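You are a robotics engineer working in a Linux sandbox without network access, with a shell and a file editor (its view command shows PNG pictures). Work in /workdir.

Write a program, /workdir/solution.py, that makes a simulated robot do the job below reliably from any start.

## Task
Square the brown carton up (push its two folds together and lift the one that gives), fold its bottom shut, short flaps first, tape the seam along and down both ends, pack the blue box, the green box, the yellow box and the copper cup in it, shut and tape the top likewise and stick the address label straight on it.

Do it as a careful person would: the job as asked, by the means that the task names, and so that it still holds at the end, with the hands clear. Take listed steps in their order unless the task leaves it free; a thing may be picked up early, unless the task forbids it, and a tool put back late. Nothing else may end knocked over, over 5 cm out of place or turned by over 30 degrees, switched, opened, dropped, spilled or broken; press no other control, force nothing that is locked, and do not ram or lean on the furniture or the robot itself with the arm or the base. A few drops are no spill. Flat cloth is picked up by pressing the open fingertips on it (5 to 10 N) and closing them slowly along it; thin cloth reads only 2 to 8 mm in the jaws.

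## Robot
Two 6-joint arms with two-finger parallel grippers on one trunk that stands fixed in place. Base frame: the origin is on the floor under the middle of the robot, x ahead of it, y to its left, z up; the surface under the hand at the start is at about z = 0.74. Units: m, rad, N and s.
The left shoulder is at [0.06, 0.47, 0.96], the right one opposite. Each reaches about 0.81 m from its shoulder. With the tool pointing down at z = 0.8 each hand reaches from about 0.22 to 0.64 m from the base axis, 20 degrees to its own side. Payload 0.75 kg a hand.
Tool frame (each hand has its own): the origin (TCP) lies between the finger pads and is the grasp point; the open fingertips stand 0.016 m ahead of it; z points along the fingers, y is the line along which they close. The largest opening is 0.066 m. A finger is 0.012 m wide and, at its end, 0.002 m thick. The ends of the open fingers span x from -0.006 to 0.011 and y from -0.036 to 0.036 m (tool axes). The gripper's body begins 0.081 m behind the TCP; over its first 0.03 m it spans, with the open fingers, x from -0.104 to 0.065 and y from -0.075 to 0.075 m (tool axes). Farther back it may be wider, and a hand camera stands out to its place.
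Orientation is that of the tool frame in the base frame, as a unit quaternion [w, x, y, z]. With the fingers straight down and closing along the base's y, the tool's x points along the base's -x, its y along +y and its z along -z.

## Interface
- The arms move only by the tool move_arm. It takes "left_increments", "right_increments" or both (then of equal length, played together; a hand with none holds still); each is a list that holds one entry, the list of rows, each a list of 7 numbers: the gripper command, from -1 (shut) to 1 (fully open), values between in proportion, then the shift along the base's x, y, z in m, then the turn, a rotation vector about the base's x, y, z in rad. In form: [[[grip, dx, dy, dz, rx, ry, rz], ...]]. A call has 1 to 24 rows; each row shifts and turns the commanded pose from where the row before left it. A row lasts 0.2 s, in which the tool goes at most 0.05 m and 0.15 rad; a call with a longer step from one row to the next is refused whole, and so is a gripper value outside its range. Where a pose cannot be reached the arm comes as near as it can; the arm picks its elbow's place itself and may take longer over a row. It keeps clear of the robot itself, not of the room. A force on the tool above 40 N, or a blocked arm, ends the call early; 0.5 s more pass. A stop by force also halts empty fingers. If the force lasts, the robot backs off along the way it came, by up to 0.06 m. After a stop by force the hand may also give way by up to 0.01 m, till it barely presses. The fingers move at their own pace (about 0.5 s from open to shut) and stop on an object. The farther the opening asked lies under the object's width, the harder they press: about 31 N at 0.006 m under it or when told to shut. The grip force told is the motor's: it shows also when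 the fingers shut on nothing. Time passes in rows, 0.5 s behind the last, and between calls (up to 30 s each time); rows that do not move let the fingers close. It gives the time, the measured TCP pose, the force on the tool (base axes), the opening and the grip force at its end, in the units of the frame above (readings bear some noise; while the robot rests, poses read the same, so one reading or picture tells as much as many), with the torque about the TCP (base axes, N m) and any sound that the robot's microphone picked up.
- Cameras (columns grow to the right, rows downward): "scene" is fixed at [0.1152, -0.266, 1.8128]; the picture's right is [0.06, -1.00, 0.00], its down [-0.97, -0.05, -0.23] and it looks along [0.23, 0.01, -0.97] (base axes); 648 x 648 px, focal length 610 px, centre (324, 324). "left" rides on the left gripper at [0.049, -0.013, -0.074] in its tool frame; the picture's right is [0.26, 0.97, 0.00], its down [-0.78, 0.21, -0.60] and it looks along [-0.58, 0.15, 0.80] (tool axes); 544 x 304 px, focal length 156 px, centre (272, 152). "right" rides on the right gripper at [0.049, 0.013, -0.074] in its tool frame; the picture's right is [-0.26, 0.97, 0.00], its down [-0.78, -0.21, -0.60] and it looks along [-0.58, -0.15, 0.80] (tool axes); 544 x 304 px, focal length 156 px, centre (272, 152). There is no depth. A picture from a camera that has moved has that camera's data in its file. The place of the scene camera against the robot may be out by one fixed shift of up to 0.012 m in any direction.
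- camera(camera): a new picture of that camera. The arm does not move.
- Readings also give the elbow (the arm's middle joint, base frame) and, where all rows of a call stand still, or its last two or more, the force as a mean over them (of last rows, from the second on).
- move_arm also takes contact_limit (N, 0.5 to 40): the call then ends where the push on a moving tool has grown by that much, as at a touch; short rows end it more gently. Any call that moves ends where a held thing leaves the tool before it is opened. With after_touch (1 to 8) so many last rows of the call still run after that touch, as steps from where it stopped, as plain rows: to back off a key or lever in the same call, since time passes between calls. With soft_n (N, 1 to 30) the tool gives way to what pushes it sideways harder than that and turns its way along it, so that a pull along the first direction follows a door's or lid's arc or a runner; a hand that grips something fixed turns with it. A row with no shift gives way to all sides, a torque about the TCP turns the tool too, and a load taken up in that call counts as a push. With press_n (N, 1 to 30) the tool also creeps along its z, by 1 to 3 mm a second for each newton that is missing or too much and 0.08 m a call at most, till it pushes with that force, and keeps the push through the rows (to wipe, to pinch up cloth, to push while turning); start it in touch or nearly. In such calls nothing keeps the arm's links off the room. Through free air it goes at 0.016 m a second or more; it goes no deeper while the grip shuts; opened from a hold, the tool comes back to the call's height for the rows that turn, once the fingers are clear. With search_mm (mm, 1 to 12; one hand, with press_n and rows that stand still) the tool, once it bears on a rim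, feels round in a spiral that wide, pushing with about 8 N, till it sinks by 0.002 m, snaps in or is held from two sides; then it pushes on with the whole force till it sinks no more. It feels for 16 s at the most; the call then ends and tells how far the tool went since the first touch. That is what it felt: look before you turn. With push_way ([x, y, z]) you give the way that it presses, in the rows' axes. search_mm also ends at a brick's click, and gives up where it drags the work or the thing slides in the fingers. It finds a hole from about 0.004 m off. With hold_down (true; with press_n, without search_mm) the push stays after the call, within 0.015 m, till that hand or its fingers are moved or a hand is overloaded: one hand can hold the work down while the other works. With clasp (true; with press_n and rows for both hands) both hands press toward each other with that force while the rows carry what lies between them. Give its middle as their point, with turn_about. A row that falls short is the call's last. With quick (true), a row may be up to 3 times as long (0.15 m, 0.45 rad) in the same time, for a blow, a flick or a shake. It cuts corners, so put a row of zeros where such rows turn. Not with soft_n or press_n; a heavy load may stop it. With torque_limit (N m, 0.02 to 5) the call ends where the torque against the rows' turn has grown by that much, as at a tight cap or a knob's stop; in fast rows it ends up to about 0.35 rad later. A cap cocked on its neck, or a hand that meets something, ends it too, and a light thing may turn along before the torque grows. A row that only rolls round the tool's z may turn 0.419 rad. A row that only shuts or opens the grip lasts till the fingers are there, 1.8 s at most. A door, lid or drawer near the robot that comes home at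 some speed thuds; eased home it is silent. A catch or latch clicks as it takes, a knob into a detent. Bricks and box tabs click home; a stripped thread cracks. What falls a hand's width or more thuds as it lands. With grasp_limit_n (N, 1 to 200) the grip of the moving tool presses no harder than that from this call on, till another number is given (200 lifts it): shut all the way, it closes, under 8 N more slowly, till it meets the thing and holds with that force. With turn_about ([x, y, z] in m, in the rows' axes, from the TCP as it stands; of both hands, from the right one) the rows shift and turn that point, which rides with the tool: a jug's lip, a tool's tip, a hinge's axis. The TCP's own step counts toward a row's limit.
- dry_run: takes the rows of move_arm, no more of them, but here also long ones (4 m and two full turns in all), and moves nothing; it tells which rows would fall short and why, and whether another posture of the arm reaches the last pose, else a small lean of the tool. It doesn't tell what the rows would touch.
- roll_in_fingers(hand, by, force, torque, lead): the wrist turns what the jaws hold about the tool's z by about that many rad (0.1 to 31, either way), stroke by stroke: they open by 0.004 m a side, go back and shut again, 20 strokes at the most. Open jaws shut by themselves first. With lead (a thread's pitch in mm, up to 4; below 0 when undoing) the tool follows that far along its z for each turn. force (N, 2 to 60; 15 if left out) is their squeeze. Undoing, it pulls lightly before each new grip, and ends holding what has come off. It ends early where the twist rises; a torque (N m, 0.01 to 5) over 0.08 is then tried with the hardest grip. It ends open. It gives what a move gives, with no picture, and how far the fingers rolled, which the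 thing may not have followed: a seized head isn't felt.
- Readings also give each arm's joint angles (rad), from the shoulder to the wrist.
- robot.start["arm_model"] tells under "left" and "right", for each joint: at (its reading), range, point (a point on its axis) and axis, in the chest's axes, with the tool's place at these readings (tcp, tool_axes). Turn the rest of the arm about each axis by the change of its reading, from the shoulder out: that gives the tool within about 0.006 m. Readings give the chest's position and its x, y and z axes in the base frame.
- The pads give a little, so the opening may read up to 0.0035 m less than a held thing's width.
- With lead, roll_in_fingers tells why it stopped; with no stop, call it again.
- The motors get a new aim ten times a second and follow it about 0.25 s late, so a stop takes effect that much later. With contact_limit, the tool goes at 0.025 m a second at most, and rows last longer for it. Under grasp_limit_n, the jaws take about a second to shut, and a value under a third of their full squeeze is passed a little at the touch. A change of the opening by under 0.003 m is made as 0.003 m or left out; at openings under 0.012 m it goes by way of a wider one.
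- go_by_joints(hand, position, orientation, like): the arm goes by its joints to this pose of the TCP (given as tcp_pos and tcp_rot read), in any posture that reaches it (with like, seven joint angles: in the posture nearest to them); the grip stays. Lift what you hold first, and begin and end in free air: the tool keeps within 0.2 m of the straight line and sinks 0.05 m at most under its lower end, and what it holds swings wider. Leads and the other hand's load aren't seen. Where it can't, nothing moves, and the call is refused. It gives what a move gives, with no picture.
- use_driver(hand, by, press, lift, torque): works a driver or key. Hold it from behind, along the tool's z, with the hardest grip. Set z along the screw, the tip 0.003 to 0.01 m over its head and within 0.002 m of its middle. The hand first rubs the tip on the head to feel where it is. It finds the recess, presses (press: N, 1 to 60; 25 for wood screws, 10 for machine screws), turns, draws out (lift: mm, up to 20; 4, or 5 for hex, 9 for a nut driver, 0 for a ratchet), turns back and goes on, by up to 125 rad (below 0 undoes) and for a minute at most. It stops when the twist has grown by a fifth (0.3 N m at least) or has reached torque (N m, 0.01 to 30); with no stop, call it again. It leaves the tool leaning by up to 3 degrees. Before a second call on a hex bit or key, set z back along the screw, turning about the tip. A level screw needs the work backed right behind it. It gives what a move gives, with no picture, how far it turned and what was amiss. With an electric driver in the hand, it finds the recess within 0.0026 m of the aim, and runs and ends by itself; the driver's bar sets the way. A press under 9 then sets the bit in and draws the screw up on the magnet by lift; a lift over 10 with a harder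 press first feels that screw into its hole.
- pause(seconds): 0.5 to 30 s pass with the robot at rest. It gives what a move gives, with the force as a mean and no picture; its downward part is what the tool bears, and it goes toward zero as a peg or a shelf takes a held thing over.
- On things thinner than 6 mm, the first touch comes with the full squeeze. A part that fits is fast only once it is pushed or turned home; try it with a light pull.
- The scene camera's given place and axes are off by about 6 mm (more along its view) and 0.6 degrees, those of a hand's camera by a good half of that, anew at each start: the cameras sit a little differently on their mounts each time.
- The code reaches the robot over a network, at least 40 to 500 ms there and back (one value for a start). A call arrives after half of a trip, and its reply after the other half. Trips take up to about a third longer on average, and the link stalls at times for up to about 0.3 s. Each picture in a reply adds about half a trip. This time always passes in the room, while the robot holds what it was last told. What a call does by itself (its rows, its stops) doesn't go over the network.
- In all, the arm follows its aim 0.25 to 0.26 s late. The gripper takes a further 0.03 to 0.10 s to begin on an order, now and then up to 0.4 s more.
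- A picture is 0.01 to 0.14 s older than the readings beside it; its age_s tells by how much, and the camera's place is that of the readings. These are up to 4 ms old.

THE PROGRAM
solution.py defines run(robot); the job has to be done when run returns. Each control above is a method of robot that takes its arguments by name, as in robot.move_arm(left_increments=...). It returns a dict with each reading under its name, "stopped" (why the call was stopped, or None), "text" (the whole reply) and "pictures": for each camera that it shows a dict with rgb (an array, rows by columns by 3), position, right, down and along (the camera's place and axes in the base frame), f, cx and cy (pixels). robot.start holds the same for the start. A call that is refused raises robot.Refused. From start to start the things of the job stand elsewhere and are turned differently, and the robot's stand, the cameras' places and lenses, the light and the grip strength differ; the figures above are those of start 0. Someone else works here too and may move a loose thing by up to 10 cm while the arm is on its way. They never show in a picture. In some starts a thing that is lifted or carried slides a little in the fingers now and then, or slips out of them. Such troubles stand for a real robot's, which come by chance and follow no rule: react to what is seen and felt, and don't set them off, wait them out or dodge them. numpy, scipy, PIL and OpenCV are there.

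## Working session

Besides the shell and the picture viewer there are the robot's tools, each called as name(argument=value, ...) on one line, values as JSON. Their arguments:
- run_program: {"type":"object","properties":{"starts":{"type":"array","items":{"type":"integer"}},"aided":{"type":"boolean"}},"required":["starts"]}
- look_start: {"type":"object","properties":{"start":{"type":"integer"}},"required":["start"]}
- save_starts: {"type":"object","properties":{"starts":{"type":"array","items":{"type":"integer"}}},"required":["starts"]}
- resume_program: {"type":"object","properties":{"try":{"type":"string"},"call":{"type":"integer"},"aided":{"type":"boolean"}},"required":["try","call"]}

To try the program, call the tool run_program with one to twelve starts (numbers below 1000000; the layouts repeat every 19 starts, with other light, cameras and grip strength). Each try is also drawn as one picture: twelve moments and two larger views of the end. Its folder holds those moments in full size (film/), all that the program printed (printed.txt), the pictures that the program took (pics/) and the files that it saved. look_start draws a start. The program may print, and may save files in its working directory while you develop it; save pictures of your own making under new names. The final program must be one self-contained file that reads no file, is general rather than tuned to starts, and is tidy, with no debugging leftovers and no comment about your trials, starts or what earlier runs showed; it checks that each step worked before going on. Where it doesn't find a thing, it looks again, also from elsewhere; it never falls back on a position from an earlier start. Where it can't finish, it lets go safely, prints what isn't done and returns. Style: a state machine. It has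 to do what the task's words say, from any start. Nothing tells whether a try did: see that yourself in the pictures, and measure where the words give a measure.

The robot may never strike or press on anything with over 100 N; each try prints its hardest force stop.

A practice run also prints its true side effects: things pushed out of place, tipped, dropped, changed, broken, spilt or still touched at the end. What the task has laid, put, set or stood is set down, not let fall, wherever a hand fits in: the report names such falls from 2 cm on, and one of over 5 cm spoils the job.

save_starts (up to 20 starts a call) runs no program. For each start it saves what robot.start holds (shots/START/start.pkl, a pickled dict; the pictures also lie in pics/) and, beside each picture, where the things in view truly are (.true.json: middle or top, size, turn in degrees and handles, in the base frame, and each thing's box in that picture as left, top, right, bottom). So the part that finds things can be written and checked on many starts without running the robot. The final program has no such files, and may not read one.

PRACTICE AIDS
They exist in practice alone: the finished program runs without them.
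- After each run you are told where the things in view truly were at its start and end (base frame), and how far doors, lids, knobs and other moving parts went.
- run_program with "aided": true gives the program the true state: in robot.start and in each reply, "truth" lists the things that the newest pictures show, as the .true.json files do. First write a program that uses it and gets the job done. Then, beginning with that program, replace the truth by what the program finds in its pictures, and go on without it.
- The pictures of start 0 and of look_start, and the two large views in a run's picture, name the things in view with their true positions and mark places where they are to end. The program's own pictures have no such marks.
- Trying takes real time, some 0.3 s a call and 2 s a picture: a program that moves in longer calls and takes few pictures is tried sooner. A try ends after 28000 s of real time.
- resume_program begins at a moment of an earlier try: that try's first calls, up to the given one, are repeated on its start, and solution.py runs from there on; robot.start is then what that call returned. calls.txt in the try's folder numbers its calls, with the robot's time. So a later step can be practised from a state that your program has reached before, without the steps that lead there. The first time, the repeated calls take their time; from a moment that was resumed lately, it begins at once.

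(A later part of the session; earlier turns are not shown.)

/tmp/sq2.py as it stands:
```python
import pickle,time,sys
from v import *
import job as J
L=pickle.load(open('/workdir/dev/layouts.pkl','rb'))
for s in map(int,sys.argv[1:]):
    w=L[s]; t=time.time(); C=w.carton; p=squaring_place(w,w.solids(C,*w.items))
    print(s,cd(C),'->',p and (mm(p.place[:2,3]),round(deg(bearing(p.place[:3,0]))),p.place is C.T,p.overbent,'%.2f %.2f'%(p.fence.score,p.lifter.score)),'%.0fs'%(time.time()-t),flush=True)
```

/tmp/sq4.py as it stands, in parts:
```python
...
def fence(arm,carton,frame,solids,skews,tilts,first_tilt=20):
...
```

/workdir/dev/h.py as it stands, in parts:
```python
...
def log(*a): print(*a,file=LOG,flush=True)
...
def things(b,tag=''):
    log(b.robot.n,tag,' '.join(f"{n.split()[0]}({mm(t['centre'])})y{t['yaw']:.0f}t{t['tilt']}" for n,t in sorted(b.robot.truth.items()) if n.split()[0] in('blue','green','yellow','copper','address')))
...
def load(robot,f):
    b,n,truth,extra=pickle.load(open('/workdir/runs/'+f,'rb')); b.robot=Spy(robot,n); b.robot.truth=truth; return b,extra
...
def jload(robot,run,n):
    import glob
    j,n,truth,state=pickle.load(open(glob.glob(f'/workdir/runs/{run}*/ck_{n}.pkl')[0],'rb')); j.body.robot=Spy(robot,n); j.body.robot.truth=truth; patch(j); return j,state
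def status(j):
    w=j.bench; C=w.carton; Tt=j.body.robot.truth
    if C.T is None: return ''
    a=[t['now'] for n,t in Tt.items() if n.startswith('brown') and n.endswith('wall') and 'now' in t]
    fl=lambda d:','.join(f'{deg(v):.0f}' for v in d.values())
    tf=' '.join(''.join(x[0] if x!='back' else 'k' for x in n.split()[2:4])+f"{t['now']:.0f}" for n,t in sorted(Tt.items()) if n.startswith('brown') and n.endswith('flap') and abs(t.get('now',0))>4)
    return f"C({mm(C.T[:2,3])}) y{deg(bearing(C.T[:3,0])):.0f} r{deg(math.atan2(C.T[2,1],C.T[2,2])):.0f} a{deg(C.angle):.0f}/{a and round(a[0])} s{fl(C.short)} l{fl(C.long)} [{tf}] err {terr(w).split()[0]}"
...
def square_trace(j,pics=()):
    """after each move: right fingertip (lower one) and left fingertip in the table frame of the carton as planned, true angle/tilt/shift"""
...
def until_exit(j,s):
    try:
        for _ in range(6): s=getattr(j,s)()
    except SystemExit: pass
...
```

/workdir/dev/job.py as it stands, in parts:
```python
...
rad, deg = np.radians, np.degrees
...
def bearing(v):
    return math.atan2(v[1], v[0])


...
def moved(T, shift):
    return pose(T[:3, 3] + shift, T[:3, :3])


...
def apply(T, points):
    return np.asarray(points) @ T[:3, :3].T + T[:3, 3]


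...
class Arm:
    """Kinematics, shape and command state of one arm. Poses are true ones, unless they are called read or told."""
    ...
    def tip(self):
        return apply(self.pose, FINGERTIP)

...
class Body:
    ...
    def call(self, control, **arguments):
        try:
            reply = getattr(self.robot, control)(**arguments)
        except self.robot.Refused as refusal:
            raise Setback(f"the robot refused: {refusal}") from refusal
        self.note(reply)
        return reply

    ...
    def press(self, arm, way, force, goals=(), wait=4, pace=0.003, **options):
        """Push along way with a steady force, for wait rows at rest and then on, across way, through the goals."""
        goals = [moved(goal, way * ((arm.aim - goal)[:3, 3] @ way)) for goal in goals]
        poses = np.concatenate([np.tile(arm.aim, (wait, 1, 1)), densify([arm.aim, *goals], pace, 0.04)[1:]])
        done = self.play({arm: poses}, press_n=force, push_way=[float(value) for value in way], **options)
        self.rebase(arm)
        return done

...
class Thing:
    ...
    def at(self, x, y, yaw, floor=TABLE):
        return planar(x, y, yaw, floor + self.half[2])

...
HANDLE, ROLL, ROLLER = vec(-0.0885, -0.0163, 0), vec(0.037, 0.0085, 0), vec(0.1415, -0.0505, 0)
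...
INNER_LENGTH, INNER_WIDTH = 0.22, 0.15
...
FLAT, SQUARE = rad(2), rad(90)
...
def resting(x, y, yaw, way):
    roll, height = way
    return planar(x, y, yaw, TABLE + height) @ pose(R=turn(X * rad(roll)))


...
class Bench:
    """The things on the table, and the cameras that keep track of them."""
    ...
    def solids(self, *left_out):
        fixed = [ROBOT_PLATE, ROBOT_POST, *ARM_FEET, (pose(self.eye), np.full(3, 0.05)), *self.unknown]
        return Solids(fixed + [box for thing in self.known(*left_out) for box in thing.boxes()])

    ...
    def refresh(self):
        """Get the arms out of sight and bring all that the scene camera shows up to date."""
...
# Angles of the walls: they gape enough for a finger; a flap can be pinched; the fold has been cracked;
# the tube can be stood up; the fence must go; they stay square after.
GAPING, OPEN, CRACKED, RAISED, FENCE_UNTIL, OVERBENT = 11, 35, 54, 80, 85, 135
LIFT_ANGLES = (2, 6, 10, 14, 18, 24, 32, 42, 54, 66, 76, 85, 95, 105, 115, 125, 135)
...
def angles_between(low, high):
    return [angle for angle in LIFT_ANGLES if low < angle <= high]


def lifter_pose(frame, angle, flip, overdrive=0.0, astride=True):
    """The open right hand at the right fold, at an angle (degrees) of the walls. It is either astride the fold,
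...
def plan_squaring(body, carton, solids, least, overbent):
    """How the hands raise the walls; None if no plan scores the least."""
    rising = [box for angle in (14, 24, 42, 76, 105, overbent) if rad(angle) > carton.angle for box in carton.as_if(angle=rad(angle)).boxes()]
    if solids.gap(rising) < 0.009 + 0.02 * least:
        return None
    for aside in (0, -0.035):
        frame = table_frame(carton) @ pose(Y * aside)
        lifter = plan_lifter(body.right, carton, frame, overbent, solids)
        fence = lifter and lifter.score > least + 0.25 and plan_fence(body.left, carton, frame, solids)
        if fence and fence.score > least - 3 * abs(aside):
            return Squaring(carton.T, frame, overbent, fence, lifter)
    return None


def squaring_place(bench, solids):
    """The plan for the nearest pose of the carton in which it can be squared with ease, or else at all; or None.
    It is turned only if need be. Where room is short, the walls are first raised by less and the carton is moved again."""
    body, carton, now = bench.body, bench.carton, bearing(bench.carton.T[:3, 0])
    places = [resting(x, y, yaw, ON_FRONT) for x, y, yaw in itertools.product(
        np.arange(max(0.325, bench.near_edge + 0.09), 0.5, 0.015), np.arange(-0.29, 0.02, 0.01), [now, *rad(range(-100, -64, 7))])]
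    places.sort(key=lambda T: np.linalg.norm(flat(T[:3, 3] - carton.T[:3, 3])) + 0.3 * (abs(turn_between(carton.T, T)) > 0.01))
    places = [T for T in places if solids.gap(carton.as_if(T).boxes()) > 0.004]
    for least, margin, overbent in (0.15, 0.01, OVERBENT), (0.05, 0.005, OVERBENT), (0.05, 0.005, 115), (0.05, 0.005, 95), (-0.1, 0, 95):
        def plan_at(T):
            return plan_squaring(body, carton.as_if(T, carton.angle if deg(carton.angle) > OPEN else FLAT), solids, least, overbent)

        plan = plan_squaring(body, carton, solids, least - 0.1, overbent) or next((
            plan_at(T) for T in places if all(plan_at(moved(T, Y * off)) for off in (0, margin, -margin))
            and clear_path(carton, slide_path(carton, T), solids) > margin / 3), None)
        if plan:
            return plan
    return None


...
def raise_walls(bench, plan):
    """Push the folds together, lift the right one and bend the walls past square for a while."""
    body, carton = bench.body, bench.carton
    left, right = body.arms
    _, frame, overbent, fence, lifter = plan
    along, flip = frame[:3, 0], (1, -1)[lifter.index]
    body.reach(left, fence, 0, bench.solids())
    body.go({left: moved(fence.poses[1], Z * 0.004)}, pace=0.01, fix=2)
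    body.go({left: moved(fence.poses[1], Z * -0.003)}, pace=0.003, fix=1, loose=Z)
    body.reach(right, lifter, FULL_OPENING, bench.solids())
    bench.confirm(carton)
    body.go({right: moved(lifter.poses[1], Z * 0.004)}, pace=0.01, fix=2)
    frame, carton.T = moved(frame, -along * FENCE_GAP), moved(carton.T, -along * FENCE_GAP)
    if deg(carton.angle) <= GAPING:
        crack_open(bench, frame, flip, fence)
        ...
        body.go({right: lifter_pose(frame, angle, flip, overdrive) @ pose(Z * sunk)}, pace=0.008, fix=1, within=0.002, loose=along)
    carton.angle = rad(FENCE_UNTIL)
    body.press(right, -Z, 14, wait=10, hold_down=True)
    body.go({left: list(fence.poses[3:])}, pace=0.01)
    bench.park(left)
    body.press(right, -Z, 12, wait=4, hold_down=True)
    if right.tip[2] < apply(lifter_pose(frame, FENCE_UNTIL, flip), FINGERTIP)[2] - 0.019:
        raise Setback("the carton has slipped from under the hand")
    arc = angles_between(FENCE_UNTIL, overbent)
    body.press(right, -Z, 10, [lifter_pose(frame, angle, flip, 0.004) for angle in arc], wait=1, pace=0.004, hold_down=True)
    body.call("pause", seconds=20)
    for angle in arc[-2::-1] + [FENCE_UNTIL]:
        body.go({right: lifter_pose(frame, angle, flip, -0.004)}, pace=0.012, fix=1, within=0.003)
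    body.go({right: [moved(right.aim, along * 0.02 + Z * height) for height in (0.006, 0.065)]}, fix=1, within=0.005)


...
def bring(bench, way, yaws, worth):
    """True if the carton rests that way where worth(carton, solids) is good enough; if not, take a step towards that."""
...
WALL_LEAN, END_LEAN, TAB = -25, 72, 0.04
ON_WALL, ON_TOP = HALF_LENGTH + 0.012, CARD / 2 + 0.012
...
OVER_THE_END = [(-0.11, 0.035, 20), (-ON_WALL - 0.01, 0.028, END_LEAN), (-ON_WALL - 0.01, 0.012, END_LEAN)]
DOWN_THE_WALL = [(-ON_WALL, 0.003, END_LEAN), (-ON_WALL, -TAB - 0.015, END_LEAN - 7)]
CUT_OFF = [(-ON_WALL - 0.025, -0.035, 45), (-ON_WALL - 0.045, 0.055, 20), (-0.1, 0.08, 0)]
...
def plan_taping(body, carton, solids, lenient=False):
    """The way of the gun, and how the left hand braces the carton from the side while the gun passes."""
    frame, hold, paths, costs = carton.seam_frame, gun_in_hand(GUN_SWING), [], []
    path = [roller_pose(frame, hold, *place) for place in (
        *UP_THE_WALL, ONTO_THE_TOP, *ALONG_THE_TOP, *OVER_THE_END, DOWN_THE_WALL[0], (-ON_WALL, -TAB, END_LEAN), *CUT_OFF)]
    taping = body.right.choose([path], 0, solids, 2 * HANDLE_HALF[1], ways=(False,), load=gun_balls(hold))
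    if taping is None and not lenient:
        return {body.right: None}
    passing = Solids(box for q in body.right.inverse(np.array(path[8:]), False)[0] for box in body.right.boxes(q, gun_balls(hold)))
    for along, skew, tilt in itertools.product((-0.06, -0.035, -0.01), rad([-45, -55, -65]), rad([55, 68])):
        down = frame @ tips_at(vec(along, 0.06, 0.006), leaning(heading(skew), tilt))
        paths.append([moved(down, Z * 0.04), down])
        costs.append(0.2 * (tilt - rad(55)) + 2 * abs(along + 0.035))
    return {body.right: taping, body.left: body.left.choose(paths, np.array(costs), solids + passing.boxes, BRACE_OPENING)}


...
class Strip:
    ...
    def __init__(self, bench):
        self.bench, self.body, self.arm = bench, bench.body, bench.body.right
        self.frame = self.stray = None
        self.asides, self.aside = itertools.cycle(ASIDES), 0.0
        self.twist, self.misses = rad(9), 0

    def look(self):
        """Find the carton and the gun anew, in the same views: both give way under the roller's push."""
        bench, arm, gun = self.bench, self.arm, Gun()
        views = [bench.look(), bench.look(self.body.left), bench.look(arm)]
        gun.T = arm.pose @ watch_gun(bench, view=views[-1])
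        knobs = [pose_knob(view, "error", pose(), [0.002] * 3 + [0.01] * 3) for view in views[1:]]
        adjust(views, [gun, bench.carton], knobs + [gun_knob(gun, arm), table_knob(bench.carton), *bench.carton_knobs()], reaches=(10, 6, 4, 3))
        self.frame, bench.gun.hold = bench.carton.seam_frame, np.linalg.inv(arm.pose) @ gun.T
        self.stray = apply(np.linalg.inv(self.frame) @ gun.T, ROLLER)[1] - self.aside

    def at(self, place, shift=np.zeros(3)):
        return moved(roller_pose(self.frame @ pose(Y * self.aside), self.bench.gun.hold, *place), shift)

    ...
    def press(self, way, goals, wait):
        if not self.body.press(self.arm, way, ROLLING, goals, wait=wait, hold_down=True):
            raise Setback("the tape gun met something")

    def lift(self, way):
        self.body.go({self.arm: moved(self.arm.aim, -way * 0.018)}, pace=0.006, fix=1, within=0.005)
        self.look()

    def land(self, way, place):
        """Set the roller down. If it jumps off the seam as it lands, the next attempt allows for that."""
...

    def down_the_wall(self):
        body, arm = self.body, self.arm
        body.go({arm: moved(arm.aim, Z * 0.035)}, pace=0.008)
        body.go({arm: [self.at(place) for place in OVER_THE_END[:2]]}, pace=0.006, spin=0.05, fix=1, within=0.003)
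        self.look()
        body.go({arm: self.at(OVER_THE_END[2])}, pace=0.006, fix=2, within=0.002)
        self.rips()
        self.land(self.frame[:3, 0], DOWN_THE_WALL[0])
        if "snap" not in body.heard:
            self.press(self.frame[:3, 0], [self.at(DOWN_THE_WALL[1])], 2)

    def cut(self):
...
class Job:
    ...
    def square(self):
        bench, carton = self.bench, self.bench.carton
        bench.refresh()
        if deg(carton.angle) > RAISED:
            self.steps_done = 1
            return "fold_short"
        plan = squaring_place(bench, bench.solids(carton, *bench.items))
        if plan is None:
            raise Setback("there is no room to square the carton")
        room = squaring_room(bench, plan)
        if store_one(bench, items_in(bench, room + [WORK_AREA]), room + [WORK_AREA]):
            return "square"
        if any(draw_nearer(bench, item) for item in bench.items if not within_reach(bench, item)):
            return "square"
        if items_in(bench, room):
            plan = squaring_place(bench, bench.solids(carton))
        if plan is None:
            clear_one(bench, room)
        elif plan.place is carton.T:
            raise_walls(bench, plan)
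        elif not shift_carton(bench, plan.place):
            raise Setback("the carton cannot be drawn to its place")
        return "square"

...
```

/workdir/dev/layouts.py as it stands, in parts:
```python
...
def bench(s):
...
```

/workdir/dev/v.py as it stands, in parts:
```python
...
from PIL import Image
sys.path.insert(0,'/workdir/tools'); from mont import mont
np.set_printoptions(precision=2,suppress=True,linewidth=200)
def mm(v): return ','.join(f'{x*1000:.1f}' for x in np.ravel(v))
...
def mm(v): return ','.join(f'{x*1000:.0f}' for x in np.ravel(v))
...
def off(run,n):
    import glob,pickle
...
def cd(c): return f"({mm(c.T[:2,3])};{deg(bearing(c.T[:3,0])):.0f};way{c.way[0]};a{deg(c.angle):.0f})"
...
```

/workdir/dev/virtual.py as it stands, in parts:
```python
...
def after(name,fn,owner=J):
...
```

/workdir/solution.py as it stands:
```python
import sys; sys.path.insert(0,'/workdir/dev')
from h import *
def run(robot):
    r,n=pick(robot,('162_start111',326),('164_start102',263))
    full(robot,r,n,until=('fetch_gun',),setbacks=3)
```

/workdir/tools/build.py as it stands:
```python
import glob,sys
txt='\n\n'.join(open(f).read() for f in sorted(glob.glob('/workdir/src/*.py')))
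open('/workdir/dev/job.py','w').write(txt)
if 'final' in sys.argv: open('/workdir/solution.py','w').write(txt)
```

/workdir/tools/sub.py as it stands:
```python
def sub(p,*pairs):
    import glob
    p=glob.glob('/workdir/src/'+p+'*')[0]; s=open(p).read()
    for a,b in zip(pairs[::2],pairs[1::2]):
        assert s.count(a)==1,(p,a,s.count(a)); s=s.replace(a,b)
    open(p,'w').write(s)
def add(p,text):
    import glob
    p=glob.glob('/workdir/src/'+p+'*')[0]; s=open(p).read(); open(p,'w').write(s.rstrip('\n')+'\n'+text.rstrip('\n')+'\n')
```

```bash
cd /workdir; cat > /tmp/a.py <<'EOF'
from v import *
import pickle
Arm.route_failed=False
d=pickle.load(open('runs/164_start102/ck_178.pkl','rb')); print(type(d), list(d)[:6] if isinstance(d,(dict,list,tuple)) else '')
EOF
tools/py /tmp/a.py 2>&1 | tail -3; sed -n 76,80p dev/h.py | cut -c1-250; grep -n "def off" -A6 dev/v.py | cut -c1-200
```

```text
<class 'tuple'> [<job.Job object at 0x7f77054d52b0>, 178, {'blue box': {'name': 'blue box', 'centre': [0.558, -0.023, 0.756], 'size': [0.105, 0.042, 0.032], 'yaw': -118.0, 'tilt': 0, 'foot_top_z': [0.74, 0.772]}, 'green box': {'name': 'green box', 'centre': [0.524, 0.226, 0.754], 'size': [0.07, 0.052, 0.028], 'yaw': 71.0, 'tilt': 0, 'foot_top_z': [0.74, 0.768]}, 'yellow box': {'name': 'yellow box', 'centre': [0.277, 0.112, 0.752], 'size': [0.06, 0.036, 0.024], 'yaw': -110.0, 'tilt': 0, 'foot_top_z': [0.74, 0.764]}, 'copper cup': {'name': 'copper cup', 'centre': [0.335, 0.193, 0.761], 'size': [0.052, 0.051, 0.042], 'yaw': 165.0, 'tilt': 0, 'foot_top_z': [0.74, 0.782]}, 'address label': {'name': 'address label', 'centre': [0.414, 0.024, 0.815], 'size': [0.076, 0.114, 0.0], 'yaw': -56.0, 'tilt': 0, 'foot_top_z': [0.814, 0.816]}, 'label feeder': {'name': 'label feeder', 'centre':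 [0.435, 0.039, 0.777], 'size': [0.12, 0.118, 0.075], 'yaw': -56.0, 'tilt': 0, 'foot_top_z': [0.74, 0.815]}, 'red tape gun': {'name': 'red tape gun', 'centre': [0.445, -0.554, 0.769], 'size': [0.307, 0.125, 0.058], 'yaw': -18.0, 'tilt': 0, 'foot_top_z': [0.74, 0.798], 'handles': [[0.351, -0.54, 0.769]]}, 'leaflet': {'name': 'leaflet', 'centre': [0.771, -0.272, 0.873], 'size': [0.42, 0.193, 0.265], 'yaw': -93.0, 'tilt': 0, 'foot_top_z': [0.74, 1.005]}, 'brown carton inside': {'name': 'brown carton inside', 'top': [0.291, -0.232, 0.818], 'size': [0.208, 0.138], 'yaw': -79.0}, 'brown carton left top flap': {'name': 'brown carton left top flap', 'centre': [0.411, -0.172, 0.748], 'handles': [[0.44, -0.166, 0.748]], 'moves': 'turns', 'axis': [-0.2, 0.98, -0.03], 'pivot': [0.373, -0.179, 0.748], 'now': -0.0, 'shut_open': [90.0, 0.0]}, 'brown carton left wall': {'name': 'brown carton left wall', 'centre': [0.328, -0.189, 0.748], 'moves': 'turns', 'axis': [-0.98, -0.2, 0.0], 'pivot': [0.342, -0.262, 0.749], 'now': 2.0, 'shut_open': [90.0, 0.0]}, 'brown carton front top flap': {'name': 'brown carton front top flap', 'centre': [0.422, -0.206, 0.742], 'handles': [[0.451, -0.2, 0.742]], 'moves': 'turns', 'axis': [0.2, -0.98, 0.0], 'pivot': [0.384, -0.213, 0.742], 'now': 0.1, 'shut_open': [90.0, 0.0]}, 'brown carton left bottom flap': {'name': 'brown carton left bottom flap', 'centre': [0.244, -0.205, 0.748], 'handles': [[0.22, -0.235, 0.749]], 'moves': 'turns', 'axis': [0.2, -0.98, 0.03], 'pivot': [0.282, -0.198, 0.748], 'now': 0.0, 'shut_open': [90.0, 0.0]}, 'brown carton front bottom flap': {'name': 'brown carton front bottom flap', 'centre': [0.247, -0.241, 0.742], 'handles': [[0.211, -0.211, 0.742]], 'moves': 'turns', 'axis': [-0.2, 0.98, 0.0], 'pivot': [0.285, -0.233, 0.742], 'now':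 0.1, 'shut_open': [90.0, 0.0]}, 'brown carton back top flap': {'name': 'brown carton back top flap', 'centre': [0.451, -0.353, 0.751], 'handles': [[0.48, -0.347, 0.751]], 'moves': 'turns', 'axis': [-0.2, 0.98, 0.0], 'pivot': [0.414, -0.36, 0.751], 'now': 0.0, 'shut_open': [90.0, 0.0]}, 'brown carton back wall': {'name': 'brown carton back wall', 'centre': [0.364, -0.37, 0.751], 'moves': 'turns', 'axis': [-0.98, -0.2, 0.0], 'pivot': [0.386, -0.478, 0.749], 'now': 178.0, 'shut_open': [90.0, 0.0]}, 'brown carton back bottom flap': {'name': 'brown carton back bottom flap', 'centre': [0.277, -0.388, 0.751], 'handles': [[0.255, -0.428, 0.75]], 'moves': 'turns', 'axis': [0.2, -0.98, 0.0], 'pivot': [0.314, -0.38, 0.751], 'now': 0.4, 'shut_open': [90.0, 0.0]}, 'brown carton': {'name': 'brown carton', 'centre': [0.334, -0.223, 0.742], 'size': [0.22, 0.101, 0.004], 'yaw': -79.0, 'tilt': 0, 'foot_top_z': [0.74, 0.743]}}, 'square']
def jsave(j,name,state):
    b=j.body; r=b.robot; b.robot=None; pickle.dump((j,r.n,r.truth,state),open(f'ck_{name}.pkl','wb')); b.robot=r
def jload(robot,run,n):
    import glob
    j,n,truth,state=pickle.load(open(glob.glob(f'/workdir/runs/{run}*/ck_{n}.pkl')[0],'rb')); j.body.robot=Spy(robot,n); j.body.robot.truth=truth; patch(j); return j,state
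43:def off(run,n):
44-    import glob,pickle
45-    return pickle.load(open(glob.glob(f'/workdir/runs/{run}*/ck_{n}.pkl')[0],'rb'))[0]
46-def vj(s,k): return pickle.load(open(f'/tmp/vj_{s}_{k}.pkl','rb'))
47-def desc(w): print(' '.join(f"{t.name[:4]}({mm(t.T[:2,3])};{deg(bearing(t.T[:3,0])):.0f})" for t in w.known()),'edge',mm([w.near_edge]))
48-def cd(c): return f"({mm(c.T[:2,3])};{deg(bearing(c.T[:3,0])):.0f};way{c.way[0]};a{deg(c.angle):.0f})"
49-def sb(run,n):
```

```bash
cd /workdir; cat > /tmp/e4.py <<'EOF'
import sys; sys.path.insert(0,'/workdir/tools')
from sub import *
sub('58', '''    It is turned only if need be. Where room is short, the walls are first raised by less and the carton is moved again."""''',
'''    It is turned only if need be. Where room is short, the hand leads the walls only till they lean."""''',
'(0.05, 0.005, 115), (0.05, 0.005, 95), (-0.1, 0, 95):', '(0.05, 0.005, LEANING), (-0.1, 0.003, LEANING), (-0.15, 0, LEANING):',
'''# the tube can be stood up; the fence must go; they stay square after.
GAPING, OPEN, CRACKED, RAISED, FENCE_UNTIL, OVERBENT = 11, 35, 54, 80, 85, 135''',
'''# the tube can be stood up; the fence must go; pressed, they push the front wall out from under them; they stay square after.
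GAPING, OPEN, CRACKED, RAISED, FENCE_UNTIL, LEANING, OVERBENT = 11, 35, 54, 84, 85, 115, 135''',
'''    arc = angles_between(FENCE_UNTIL, overbent)
    body.press(right, -Z, 10, [lifter_pose(frame, angle, flip, 0.004) for angle in arc], wait=1, pace=0.004, hold_down=True)
    body.call("pause", seconds=20)
    for angle in arc[-2::-1] + [FENCE_UNTIL]:
''', '''    highest, arc = right.tip[2], [lifter_pose(frame, angle, flip, 0.004) for angle in angles_between(FENCE_UNTIL, overbent)]
    body.press(right, -Z, 10, arc, wait=1, pace=0.004, hold_down=True)
    if overbent == LEANING:
        for _ in range(2):
            body.press(right, -Z, 14, wait=12, hold_down=True)
        overbent = 90 + deg(math.acos(min(1 - (highest - right.tip[2]) / INNER_WIDTH, 1)))
        frame = moved(frame, along * INNER_WIDTH * (math.cos(rad(LEANING)) - math.cos(rad(overbent))))
    body.call("pause", seconds=20)
    for angle in angles_between(FENCE_UNTIL - 1, overbent - 5)[::-1]:
''')
sub('90', '''        bench.refresh()
        if not bring(bench, UPRIGHT if carton.rigid else BOTTOM_UP, range(-54, -29, 4), self.sealing_worth):''',
'''        bench.refresh()
        if carton.short[carton.upper_end, 1] < SQUARE:
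            return "fold_short"
        if not bring(bench, UPRIGHT if carton.rigid else BOTTOM_UP, range(-54, -29, 4), self.sealing_worth):''')
EOF
python3 /tmp/e4.py; python3 tools/build.py; cat > /tmp/a.py <<'EOF'
from v import *
import sys
Arm.route_failed=False
w=off(sys.argv[1],int(sys.argv[2])).bench; C=w.carton; C.angle=FLAT
if len(sys.argv)>3: C.T=resting(.333,-.226,rad(-79),ON_FRONT)
p=squaring_place(w,w.solids(C,*w.items)); print(sys.argv[1:],cd(C),'->',p and (mm(p.place[:2,3]),round(deg(bearing(p.place[:3,0]))),p.place is C.T,p.overbent,'%.2f %.2f'%(p.fence.score,p.lifter.score)))
EOF
tools/py /tmp/a.py 164_start102 178 x & tools/py /tmp/a.py 162_start102 97 & tools/py /tmp/a.py 145_start83 197 & tools/py /tmp/sq2.py 7; wait
```

```text
['164_start102', '178', 'x'] (333,-226;-79;way90;a2) -> ('333,-226', -79, True, 115, '0.32 0.34')
['145_start83', '197'] (357,-224;-81;way90;a2) -> ('340,-220', -81, False, 115, '0.09 0.48')
['162_start102', '97'] (377,-192;-99;way90;a2) -> ('355,-230', -79, False, 115, '0.08 0.48')
7 (378,-188;-98;way90;a2) -> None 83s
```

```bash
cd /workdir; cat > solution.py <<'EOF'
import sys; sys.path.insert(0,'/workdir/dev')
from h import *
def run(robot):
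    j,s=jload(robot,'164_start102',178); rw=J.raise_walls; pk=Bench.park
    def traced(bench,plan):
        log('overbent',plan.overbent)
        def park(s,*a):
            pk(s,*a); Bench.park=pk; square_trace(j,pics=(3,))
        Bench.park=park
        try: rw(bench,plan)
        except Setback as e: log(e)
        bench.refresh(); status(j); things(j.body)
        raise SystemExit
    J.raise_walls=traced
    until_exit(j,s)
EOF
```

```text
(no output)
```

resume_program(try="164_start102", call=178, aided=true)

```text
start 102: the program ran to its end; ended at 536 s after 92 calls; force stops 0; side effects: none; picture: runs/167_start102/film.png
truly, at the start (base frame, m): brown carton middle [0.378, -0.188, 0.742], turned -98.0 degrees; blue box middle [0.615, -0.047, 0.756], turned -94.0 degrees; brown carton inside top [0.334, -0.182, 0.818], turned -98.0 degrees; green box middle [0.524, 0.226, 0.754], turned 71.0 degrees; yellow box middle [0.277, 0.112, 0.752], turned -110.0 degrees; copper cup middle [0.335, 0.193, 0.761], turned 165.0 degrees; address label middle [0.414, 0.024, 0.815], turned -56.0 degrees; brown carton back wall middle [0.357, -0.336, 0.751], turned to 178.0 degrees (shut 90.0, open 0.0); brown carton back top flap middle [0.445, -0.349, 0.751], turned to 0.0 degrees (shut 90.0, open 0.0); label feeder middle [0.435, 0.039, 0.777], turned -56.0 degrees; brown carton front top flap middle [0.466, -0.201, 0.742], turned to 0.0 degrees (shut 90.0, open 0.0); brown carton back bottom flap middle [0.269, -0.324, 0.751], turned to 0.0 degrees (shut 90.0, open 0.0); brown carton left wall middle [0.384, -0.153, 0.748], turned to 2.0 degrees (shut 90.0, open 0.0); brown carton left top flap middle [0.468, -0.165, 0.748],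 turned to 0.0 degrees (shut 90.0, open 0.0); brown carton front bottom flap middle [0.291, -0.175, 0.742], turned to 0.0 degrees (shut 90.0, open 0.0); brown carton left bottom flap middle [0.299, -0.141, 0.748], turned to 0.0 degrees (shut 90.0, open 0.0)
truly, at the end (base frame, m): brown carton middle [0.342, -0.256, 0.742], turned -78.0 degrees; blue box middle [0.558, -0.023, 0.756], turned -118.0 degrees; green box middle [0.524, 0.226, 0.754], turned 71.0 degrees; yellow box middle [0.277, 0.112, 0.752], turned -110.0 degrees; copper cup middle [0.335, 0.193, 0.761], turned 165.0 degrees; address label middle [0.414, 0.024, 0.815], turned -56.0 degrees; brown carton right bottom flap middle [0.281, -0.378, 0.818], turned to 0.0 degrees (shut 90.0, open 0.0); brown carton back bottom flap middle [0.254, -0.266, 0.895], turned to 0.4 degrees (shut 90.0, open 0.0); brown carton right wall middle [0.364, -0.362, 0.819], turned to 92.9 degrees (shut 90.0, open 0.0); brown carton back wall middle [0.341, -0.248, 0.895], turned to 87.1 degrees (shut 90.0, open 0.0); red tape gun middle [0.445, -0.554, 0.769], turned -18.0 degrees; brown carton right top flap middle [0.447, -0.345, 0.818], turned to 0.0 degrees (shut 90.0, open 0.0)
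truly, parts that move: brown carton back wall turns from 90 (shut) to 0 (open) degrees: 178 at the start, 45 to 178 on the way, 87.1 at the end; brown carton back top flap turns from 90 (shut) to 0 (open) degrees: 0 at the start, 0 to 0 on the way, 0 at the end; brown carton front top flap turns from 90 (shut) to 0 (open) degrees: 0 at the start, 0 to 0.1 on the way, 0.1 at the end; brown carton back bottom flap turns from 90 (shut) to 0 (open) degrees: 0 at the start, 0 to 0.5 on the way, 0.4 at the end; brown carton left wall turns from 90 (shut) to 0 (open) degrees: 2 at the start, 2 to 135 on the way, 92.9 at the end; brown carton left top flap turns from 90 (shut) to 0 (open) degrees: 0 at the start, 0 to 1.8 on the way, 1.8 at the end; brown carton front bottom flap turns from 90 (shut) to 0 (open) degrees: 0 at the start, 0 to 1.5 on the way, 1.2 at the end; brown carton left bottom flap turns from 90 (shut) to 0 (open) degrees: 0 at the start, 0 to 0 on the way, 0 at the end
```

```bash
cd /workdir; sed 's/| L.*| a/| a/' runs/167*/log.txt | cut -c1-160
```

```text
overbent 115
0 251 R 225,-34,131 F 3,-2,15 | a 89 c 0,0,0 y-79 t0
1 252 R 160,-41,111 F 2,-6,6 | a 121 c 0,0,1 y-79 t1
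2 253 R 156,-37,87 F 2,-1,23 | a 135 c 15,0,0 y-78 t0
3 254 R 156,-38,88 F 2,-1,17 | a 135 c 15,0,0 y-78 t0
4 260 R 192,-40,109 F -1,4,-5 | a 123 c 36,-0,0 y-78 t0
5 262 R 210,-38,124 F -0,-1,-6 | a 112 c 34,0,0 y-78 t0
6 263 R 230,-37,134 F -1,0,-7 | a 102 c 34,0,0 y-78 t0
7 264 R 252,-36,139 F -1,1,-7 | a 94 c 34,0,0 y-78 t0
8 266 R 277,-35,140 F -0,0,-3 | a 93 c 34,0,0 y-78 t0
9 267 R 298,-32,199 F -0,1,-7 | a 93 c 34,0,0 y-78 t0
270  address(414,24,815)y-56t0 blue(558,-23,756)y-118t0 copper(335,193,761)y165t0 green(524,226,754)y71t0 yellow(277,112,752)y-110t0
```

```bash
cd /workdir; cat > /tmp/e5.py <<'EOF'
import sys; sys.path.insert(0,'/workdir/tools')
from sub import *
sub('58', '''    for least, margin, overbent in (0.15, 0.01, OVERBENT), (0.05, 0.005, OVERBENT), (0.05, 0.005, LEANING), (-0.1, 0.003, LEANING), (-0.15, 0, LEANING):
''', '''    for least, margin, overbent in ((0.15, 0.01, OVERBENT), (0.05, 0.005, OVERBENT), (0.05, 0.005, LEANING),
                                    (-0.1, 0.003, LEANING), (-0.1, 0.003, LEANING - 10), (-0.2, 0, LEANING - 15)):
''', '''    _, frame, overbent, fence, lifter = plan
    along, flip = frame[:3, 0], (1, -1)[lifter.index]
''', '''    _, frame, overbent, fence, lifter = plan
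    along, flip, overbent = frame[:3, 0], (1, -1)[lifter.index], max(overbent, LEANING)
''', 'for angle in (14, 24, 42, 76, 105, overbent)', 'for angle in (14, 24, 42, 76, 100, overbent)')
EOF
python3 /tmp/e5.py; python3 tools/build.py; tools/py /tmp/sq2.py 7 & grep -n "rip\|snap\|SETB\|^[0-9]* [a-z_]*$\|wall" runs/162_start106/log.txt | sed -n 14,75p | cut -c1-170; wait
```

```text
34:486 fold_long
36:549 fetch_gun
37:566 tape
41:    594 ['heard: rip']
42:    610 ['heard: rip']
46:    630 ['heard: rip']
48:    634 ['heard: rip, rip']
50:    638 ['heard: rip']
52:    647 ['heard: rip']
54:    651 ['heard: rip']
56:    655 ['heard: rip']
58:    659 ['heard: rip, rip']
60:    663 ['heard: rip']
63:    681 ['heard: rip']
65:    689 ['heard: snap']
66:690 return_gun
67:707 check_tape
72:725 fold_long
74:741 fetch_gun
75:758 tape
76:  SETBACK 764 the tape gun is not seen in the hand ['tape', 'set_swing', 'watch_gun']
78:773 return_gun
79:789 check_tape
84:809 fold_long
86:824 fetch_gun
87:841 tape
91:    872 ['heard: rip']
92:    874 ['heard: rip']
95:    888 ['heard: rip, rip']
97:    892 ['heard: rip']
99:    896 ['heard: rip']
102:    909 ['heard: rip, rip']
104:    913 ['heard: rip']
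106:    917 ['heard: rip, rip']
108:    921 ['heard: rip']
111:    936 ['heard: rip']
113:    941 ['heard: rip']
114:    944 ['heard: snap']
115:945 return_gun
116:964 check_tape
121:984 pack
124:1013 pack
128:  SETBACK 1047 the hands are held back ['pack', 'bring', 'lay_on_side', 'g', 'led', 'clasp_and_lead', 'clasp', 'clasp']
129:1055 pack
133:1126 pack
136:1160 pack
140:1201 pack
143:1228 pack
148:1278 pack
151:1309 pack
156:1356 pack
159:1386 pack
164:1434 pack
167:1459 pack
172:1508 pack
174:1512 fold_short
177:1539 fold_short
179:1580 fold_long
182:1607 fold_long
184:1669 fetch_gun
185:1682 tape
189:    1712 ['heard: rip']
7 (378,-188;-98;way90;a2) -> ('355,-210', -72, False, 105, '0.17 0.51') 41s
```

```bash
cd /workdir; sed -n 200,215p dev/h.py | cut -c1-260
```

```text
def patch(j):
    for k,v in dict(trued=0,steps_done=1).items(): vars(j).setdefault(k,v)
    w=j.bench; vars(w).setdefault('eye',w.cameras[None].given[:3,3])
    for a in j.body.arms:
        if vars(a).get('home') is None: a.home=choose_home(a,w.eye)
def strip_log():
    lk=Strip.look
    def look(s):
        lk(s); w=s.bench; b=s.body; G=np.linalg.inv(s.frame)@s.arm.pose@w.gun.hold; t=b.robot.truth.get('red tape gun'); tr=''
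        if t and 'handles' in t:
            try:
                F=np.linalg.inv(w.carton.as_if(true_carton(b,w.carton.T)).seam_frame); c,h=apply(F,[t['centre'],t['handles'][0]]); dc,dh=c-G[:3,3],h-apply(G,HANDLE)
                tr='true y %.0f (c %s)'%(1000*(apply(G,ROLLER)+dc+(dc-dh)*1.6)[1],mm(dc))
            except Exception as e: tr='?'
        d=G[:3,0]; log('   look',b.robot.n,mm(apply(G,ROLLER)),'ln%.0f tl%.0f sw%.0f'%(deg(math.atan2(d[0],-d[2])),deg(math.asin(-G[2,2])),deg(swing_of(w.gun.hold))),tr,'aside',mm([s.aside]))
    Strip.look=look
```

```bash
cd /workdir; for r in 106 95 108 112 113; do echo "== $r"; awk '/^[0-9]+ tape$/{p=1;k=0;printf "\n%s: ",$1} p&&/look/{printf "[%s %s %s] ",$2,$3,$4; split($3,a,","); if(a[1]<120&&k++>=0&&a[3]>0&&a[3]<20){p=0}} p&&/heard/{printf "%s%s ",$1,($3~/snap/?"SNAP":"rip")} /tab /{printf " TAB %s",$0}' runs/162_start$r/log.txt | sed 's/  */ /g' | cut -c1-330; echo; done
```

```text
== 106

566: [581 57,-138,53 ln1] [585 144,6,48 ln-9] [590 135,-1,-50 ln-26] 594rip 610rip [614 137,-4,-9 ln-25] [623 134,9,36 ln-22] [629 106,11,9 ln-4] 
758: 
841: [857 62,-138,54 ln1] [861 145,7,47 ln-9] [866 136,-3,-48 ln-25] 872rip 874rip [880 146,11,30 ln-17] [887 91,5,10 ln-8] 
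1682: [1698 61,-130,47 ln-0] [1702 145,10,53 ln-9] [1706 138,-4,-49 ln-24] 1712rip 1714rip [1720 145,9,32 ln-18] 1724rip [1727 97,0,11 ln-7] 
1851: [1867 61,-130,49 ln0] [1871 146,9,50 ln-9] [1876 138,-2,-48 ln-25] 1880rip 1882rip 1884rip [1888 141,7,31 ln-19] [1894 97,-5,10 ln-7] 
2019: [2035 63,-132,49 ln-0] [2039 147,12,50 ln-9] [2044 138,-5,-46 ln-25] 2052rip [2072 139,-13,-7 ln-25] 2083SNAP 
2158: [2173 60,-132,50 ln-0] [2177 146,4,48 ln-9] [2182 138,-2,-47 ln-25] 2188rip 2190rip [2196 143,11,33 ln-19] 2199rip [2202 96,-2,10 ln-7] 

== 95

455: [471 67,-142,55 ln1] [475 143,-3,47 ln-9] [480 131,-4,-53 ln-26] 484rip 486rip [492 148,4,33 ln-18] 496rip [499 95,3,13 ln-7] 
1159: [1172 61,-130,37 ln-1] [1176 141,1,41 ln-10] [1181 132,-2,-50 ln-26] 1185rip 1187rip [1193 145,3,31 ln-18] [1200 96,5,12 ln-7] 
1327: [1342 64,-144,49 ln0] [1346 138,3,48 ln-10] [1351 136,0,-47 ln-25] 1355rip 1357rip [1363 144,-0,30 ln-19] [1370 99,6,13 ln-6] 
1507: [1519 61,-135,38 ln-1] [1523 141,-2,36 ln-10] [1528 133,-2,-49 ln-26] 1532rip 1534rip [1540 147,9,33 ln-18] 1544rip [1547 94,6,13 ln-8] 

== 108

484: [500 64,-136,56 ln1] [504 143,3,48 ln-9] [509 131,-2,-50 ln-26] 515rip 517rip [523 145,7,32 ln-18] [530 96,1,11 ln-7] 
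1220: [1236 66,-131,50 ln1] [1240 146,2,50 ln-8] [1245 134,-1,-45 ln-26] 1251rip 1253rip [1259 143,4,30 ln-19] [1266 102,2,11 ln-6] 

== 112

514: [531 62,-132,56 ln1] [535 143,1,50 ln-9] [540 131,-1,-51 ln-26] 546rip 548rip [554 143,1,30 ln-19] [561 94,1,12 ln-7] 
1255: [1270 62,-128,46 ln-0] [1274 145,0,48 ln-9] [1279 136,3,-47 ln-25] 1285rip 1287rip [1293 145,7,29 ln-18] 1297rip [1300 92,4,12 ln-8] 

== 113

488: [503 59,-133,53 ln1] [507 144,4,47 ln-9] [512 133,-1,-51 ln-26] 516rip 518rip [524 143,-0,31 ln-18] [530 96,3,11 ln-6] 
1216: [1230 56,-135,44 ln-2] [1234 144,4,42 ln-10] [1239 137,-3,-47 ln-25] 1243rip 1245rip [1251 149,9,31 ln-17] 1255rip [1258 92,1,11 ln-8] 
```

```bash
cd /workdir; for r in 106 95 108 112 113; do echo "== $r"; grep -i "tab\|check_tape" runs/162_start$r/log.txt | tr '\n' ' ' | sed 's/  */ /g' | cut -c1-420; echo; done; sed -n 129,138p dev/h.py | cut -c1-220; sed -n '/^ *57[0-9]/,+0p;/^ *58[0-9]/p' runs/162_start106/calls.txt | head -3 | cut -c1-200; ls runs/162_start106/ | grep -v ck_ | tr '\n' ' '; ls runs/162_start106/pics | wc -l
```

```text
== 106
707 check_tape 789 check_tape 964 check_tape 1803 check_tape 1970 check_tape 2112 check_tape 2280 check_tape 

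== 95
577 check_tape 1277 check_tape 1449 check_tape 1625 check_tape 

== 108
608 check_tape 1343 check_tape 

== 112
638 check_tape 1376 check_tape 

== 113
606 check_tape 1333 check_tape 

def tab_log():
    ts=J.tape_shows
    def shows(view,carton,line):
        r=ts(view,carton,line); k=len([f for f in __import__('os').listdir('.') if f.startswith('p_tab')]); log('   tape',k,view.camera.name,''.join('#' if x else '.' for x in r))
        if view.camera.arm:
            P=np.array([[(line[0][0],a,-d) for a in np.arange(-.08,.08,.001)] for d in np.arange(-.01,.11,.001)])
            im=(sample(view.rgb,view.project(apply(carton.seam_frame,P)))*330).clip(0,255).astype(np.uint8); im[10::10,:6]=255; Image.fromarray(im).save(f'p_tab{k}.png')
        return r
    J.tape_shows=shows

570 746.5 s move_arm
571 746.6 s camera
572 747.6 s camera
calls.txt film film.png log.txt p_end.pkl p_end.png p_sb1047.pkl p_sb1047.png p_sb2084.pkl p_sb2084.png p_sb764.pkl p_sb764.png p_sv1047.png p_sv2084.png p_sv764.png p_tab0.png p_tab1.png p_tab10.png p_tab11.png p_tab12.png p_tab13.png p_tab2.png p_tab3.png p_tab4.png p_tab5.png p_tab6.png p_tab7.png p_tab8.png p_tab9.png pics printed.txt solution.py 868
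```

```bash
cd /workdir; for r in 106 95 108 112 113; do echo "== $r"; grep "   tape [0-9]\|^[0-9]* tape$" runs/162_start$r/log.txt | grep -v scene | awk '{if(NF==2)printf "\n%s:",$1; else printf " %s%s %s",$2,substr($3,1,1),$4}'; echo; done
```

```text
== 106

566: 0l .......................... 1r ##########################
758: 2l .......................... 3r ##########################
841: 4l #########................. 5r ##########################
1682: 6l .......................... 7r ##########################
1851: 8l .......................... 9r ##########################
2019: 10l .......................... 11r ##########################
2158: 12l ########################## 13r ##########################
== 95

455: 0l ########################## 1r ##########################
1159: 2l .................######### 3r ##########################
1327: 4l #######..........######### 5r ##########################
1507: 6l ########################## 7r ##########################
== 108

484: 0l ########################## 1r ################..........
1220: 2l ########################## 3r #################.........
== 112

514: 0l ########################## 1r ###################.......
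1255: 2l ########################## 3r #################.........
== 113

488: 0l ###################....... 1r ##################........
1216: 2l ########################## 3r #################.........
```

```bash
cd /workdir; for r in 106 95 108 112 113; do echo "== $r"; awk '/^[0-9]+ tape$/{p=0;printf "\n%s: ",$1} /look/{split($3,a,","); if(a[1]<-75)p=1} /return_gun/{p=0} p&&/look/{printf "[%s %s %s %s %s] ",$2,$3,$4,$5,$6} p&&/heard/{printf "%s%s ",$1,($0~/snap/?"SNAP":"rip")}' runs/162_start$r/log.txt | sed 's/  */ /g' | cut -c1-330; echo; done
```

```text
== 106

566: [666 -94,12,12 ln-5 tl1 sw45] [674 -137,5,27 ln72 tl1 sw44] 681rip [684 -123,10,0 ln73 tl0 sw43] 689SNAP 
758: 
841: [924 -91,5,13 ln-4 tl1 sw51] [932 -136,-6,26 ln73 tl-1 sw49] 936rip [939 -124,0,0 ln74 tl-0 sw49] 941rip 944SNAP 
1682: [1764 -97,-0,13 ln-6 tl-0 sw45] [1772 -134,1,27 ln73 tl-1 sw45] [1779 -120,0,3 ln74 tl0 sw45] 1784SNAP 
1851: [1931 -96,-0,13 ln-5 tl-0 sw47] [1939 -137,4,31 ln73 tl1 sw47] [1946 -119,-1,3 ln74 tl-0 sw47] 1951SNAP 
2019: 
2158: [2239 -95,-5,14 ln-5 tl-1 sw46] [2247 -135,6,26 ln73 tl2 sw46] 2253rip [2256 -128,-2,-31 ln68 tl0 sw47] 2257SNAP 2259SNAP 

== 95

455: [537 -95,5,12 ln-5 tl2 sw44] [545 -137,-3,25 ln72 tl1 sw42] 550rip [553 -128,1,-19 ln69 tl-0 sw42] 554rip 556SNAP 
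1159: [1237 -99,2,12 ln-6 tl1 sw47] [1245 -133,-10,25 ln74 tl-3 sw45] [1253 -116,2,6 ln72 tl0 sw45] 1254rip 1255SNAP 
1327: [1408 -94,1,12 ln-5 tl0 sw41] [1416 -136,2,26 ln72 tl1 sw40] 1422rip [1425 -117,4,6 ln75 tl-0 sw40] 1426rip 1427SNAP 
1507: [1584 -97,-2,12 ln-5 tl-1 sw47] [1592 -134,-2,26 ln73 tl0 sw46] 1598rip [1601 -124,-1,-2 ln72 tl-0 sw45] 1602SNAP 1604SNAP 

== 108

484: [568 -89,-2,12 ln-4 tl0 sw48] 571rip [576 -133,2,28 ln73 tl1 sw47] 583rip [586 -127,4,-22 ln68 tl-1 sw49] 587rip 589SNAP 
1220: [1304 -97,0,13 ln-5 tl0 sw46] [1312 -132,1,29 ln73 tl0 sw46] 1318rip [1321 -125,1,-25 ln69 tl-0 sw47] 1322SNAP 1324SNAP 

== 112

514: [598 -97,4,13 ln-5 tl0 sw42] [606 -132,-2,32 ln73 tl1 sw41] [614 -127,3,-31 ln66 tl-1 sw42] 615rip 617SNAP 
1255: [1337 -95,2,12 ln-5 tl0 sw46] [1345 -134,2,29 ln73 tl1 sw45] [1352 -125,-1,-31 ln67 tl-1 sw46] 1353SNAP 1354rip 1355SNAP 

== 113

488: [567 -87,3,12 ln-4 tl0 sw47] 570rip [575 -137,-4,31 ln73 tl0 sw47] 579rip [582 -127,2,-20 ln71 tl-0 sw47] 585SNAP 
1216: [1295 -97,3,13 ln-5 tl1 sw46] [1303 -138,-7,31 ln72 tl-2 sw45] 1307rip [1310 -126,-0,-20 ln70 tl0 sw45] 1311rip 1313SNAP 
```

```bash
cd /workdir; cat > /tmp/e6.py <<'EOF'
import sys; sys.path.insert(0,'/workdir/tools')
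from sub import *
sub('65', 'DOWN_THE_WALL = [(-ON_WALL, 0.003, END_LEAN), (-ON_WALL, -TAB - 0.015, END_LEAN - 7)]',
'''ONTO_THE_WALL = [(-ON_WALL, height, END_LEAN) for height in (0, -0.007, -0.014)]
DOWN_THE_WALL = (-ON_WALL, -TAB - 0.015, END_LEAN - 7)''',
'*OVER_THE_END, DOWN_THE_WALL[0], (', '*OVER_THE_END, ONTO_THE_WALL[0], (',
'self.frame = self.stray = None', 'self.frame = self.stray = self.height = None',
'''        self.stray = apply(np.linalg.inv(self.frame) @ gun.T, ROLLER)[1] - self.aside
''', '''        _, self.stray, self.height = apply(np.linalg.inv(self.frame) @ gun.T, ROLLER) - Y * self.aside
''', '''    def down_the_wall(self):
        body, arm = self.body, self.arm
''', '''    def down_the_wall(self):
        """Pressed on the wall, the roller runs down by itself; if it does not, it has caught on the edge and is set on lower."""
        body, arm, way = self.body, self.arm, self.frame[:3, 0]
''', '''        self.land(self.frame[:3, 0], DOWN_THE_WALL[0])
        if "snap" not in body.heard:
            self.press(self.frame[:3, 0], [self.at(DOWN_THE_WALL[1])], 2)
''', '''        for place in ONTO_THE_WALL:
            self.land(way, place)
            if "snap" in body.heard:
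                return
            if self.height < -0.006:
                break
            self.lift(way)
        self.press(way, [self.at(DOWN_THE_WALL)], 2)
''')
EOF
python3 /tmp/e6.py; python3 tools/build.py; grep -n "DOWN_THE_WALL" dev/h.py dev/v.py | head -3; ls runs/162_start106/pics | awk -F_ '$1>=755&&$1<=766' | grep png | tr '\n' ' '; grep -n "^76[0-5] " runs/162_start106/calls.txt | tr '\n' ' '; sed -n 74,78p runs/162_start106/log.txt | cut -c1-200
```

```text
759_left.png 766_right.png 760:760 997.1 s move_arm 761:761 1002.5 s move_arm 762:762 1003.6 s move_arm 763:763 1004.8 s move_arm 764:764 1004.9 s camera 765:765 1006.0 s camera 741 fetch_gun
758 tape
  SETBACK 764 the tape gun is not seen in the hand ['tape', 'set_swing', 'watch_gun']
  ! 773 move_arm  ['right hand out of reach, approached as far as the arm can: row 1 (row 1: joint 5 at its end (1 is at the shoulder); short by 0.011 m and 0.017 rad)']
773 return_gun
```

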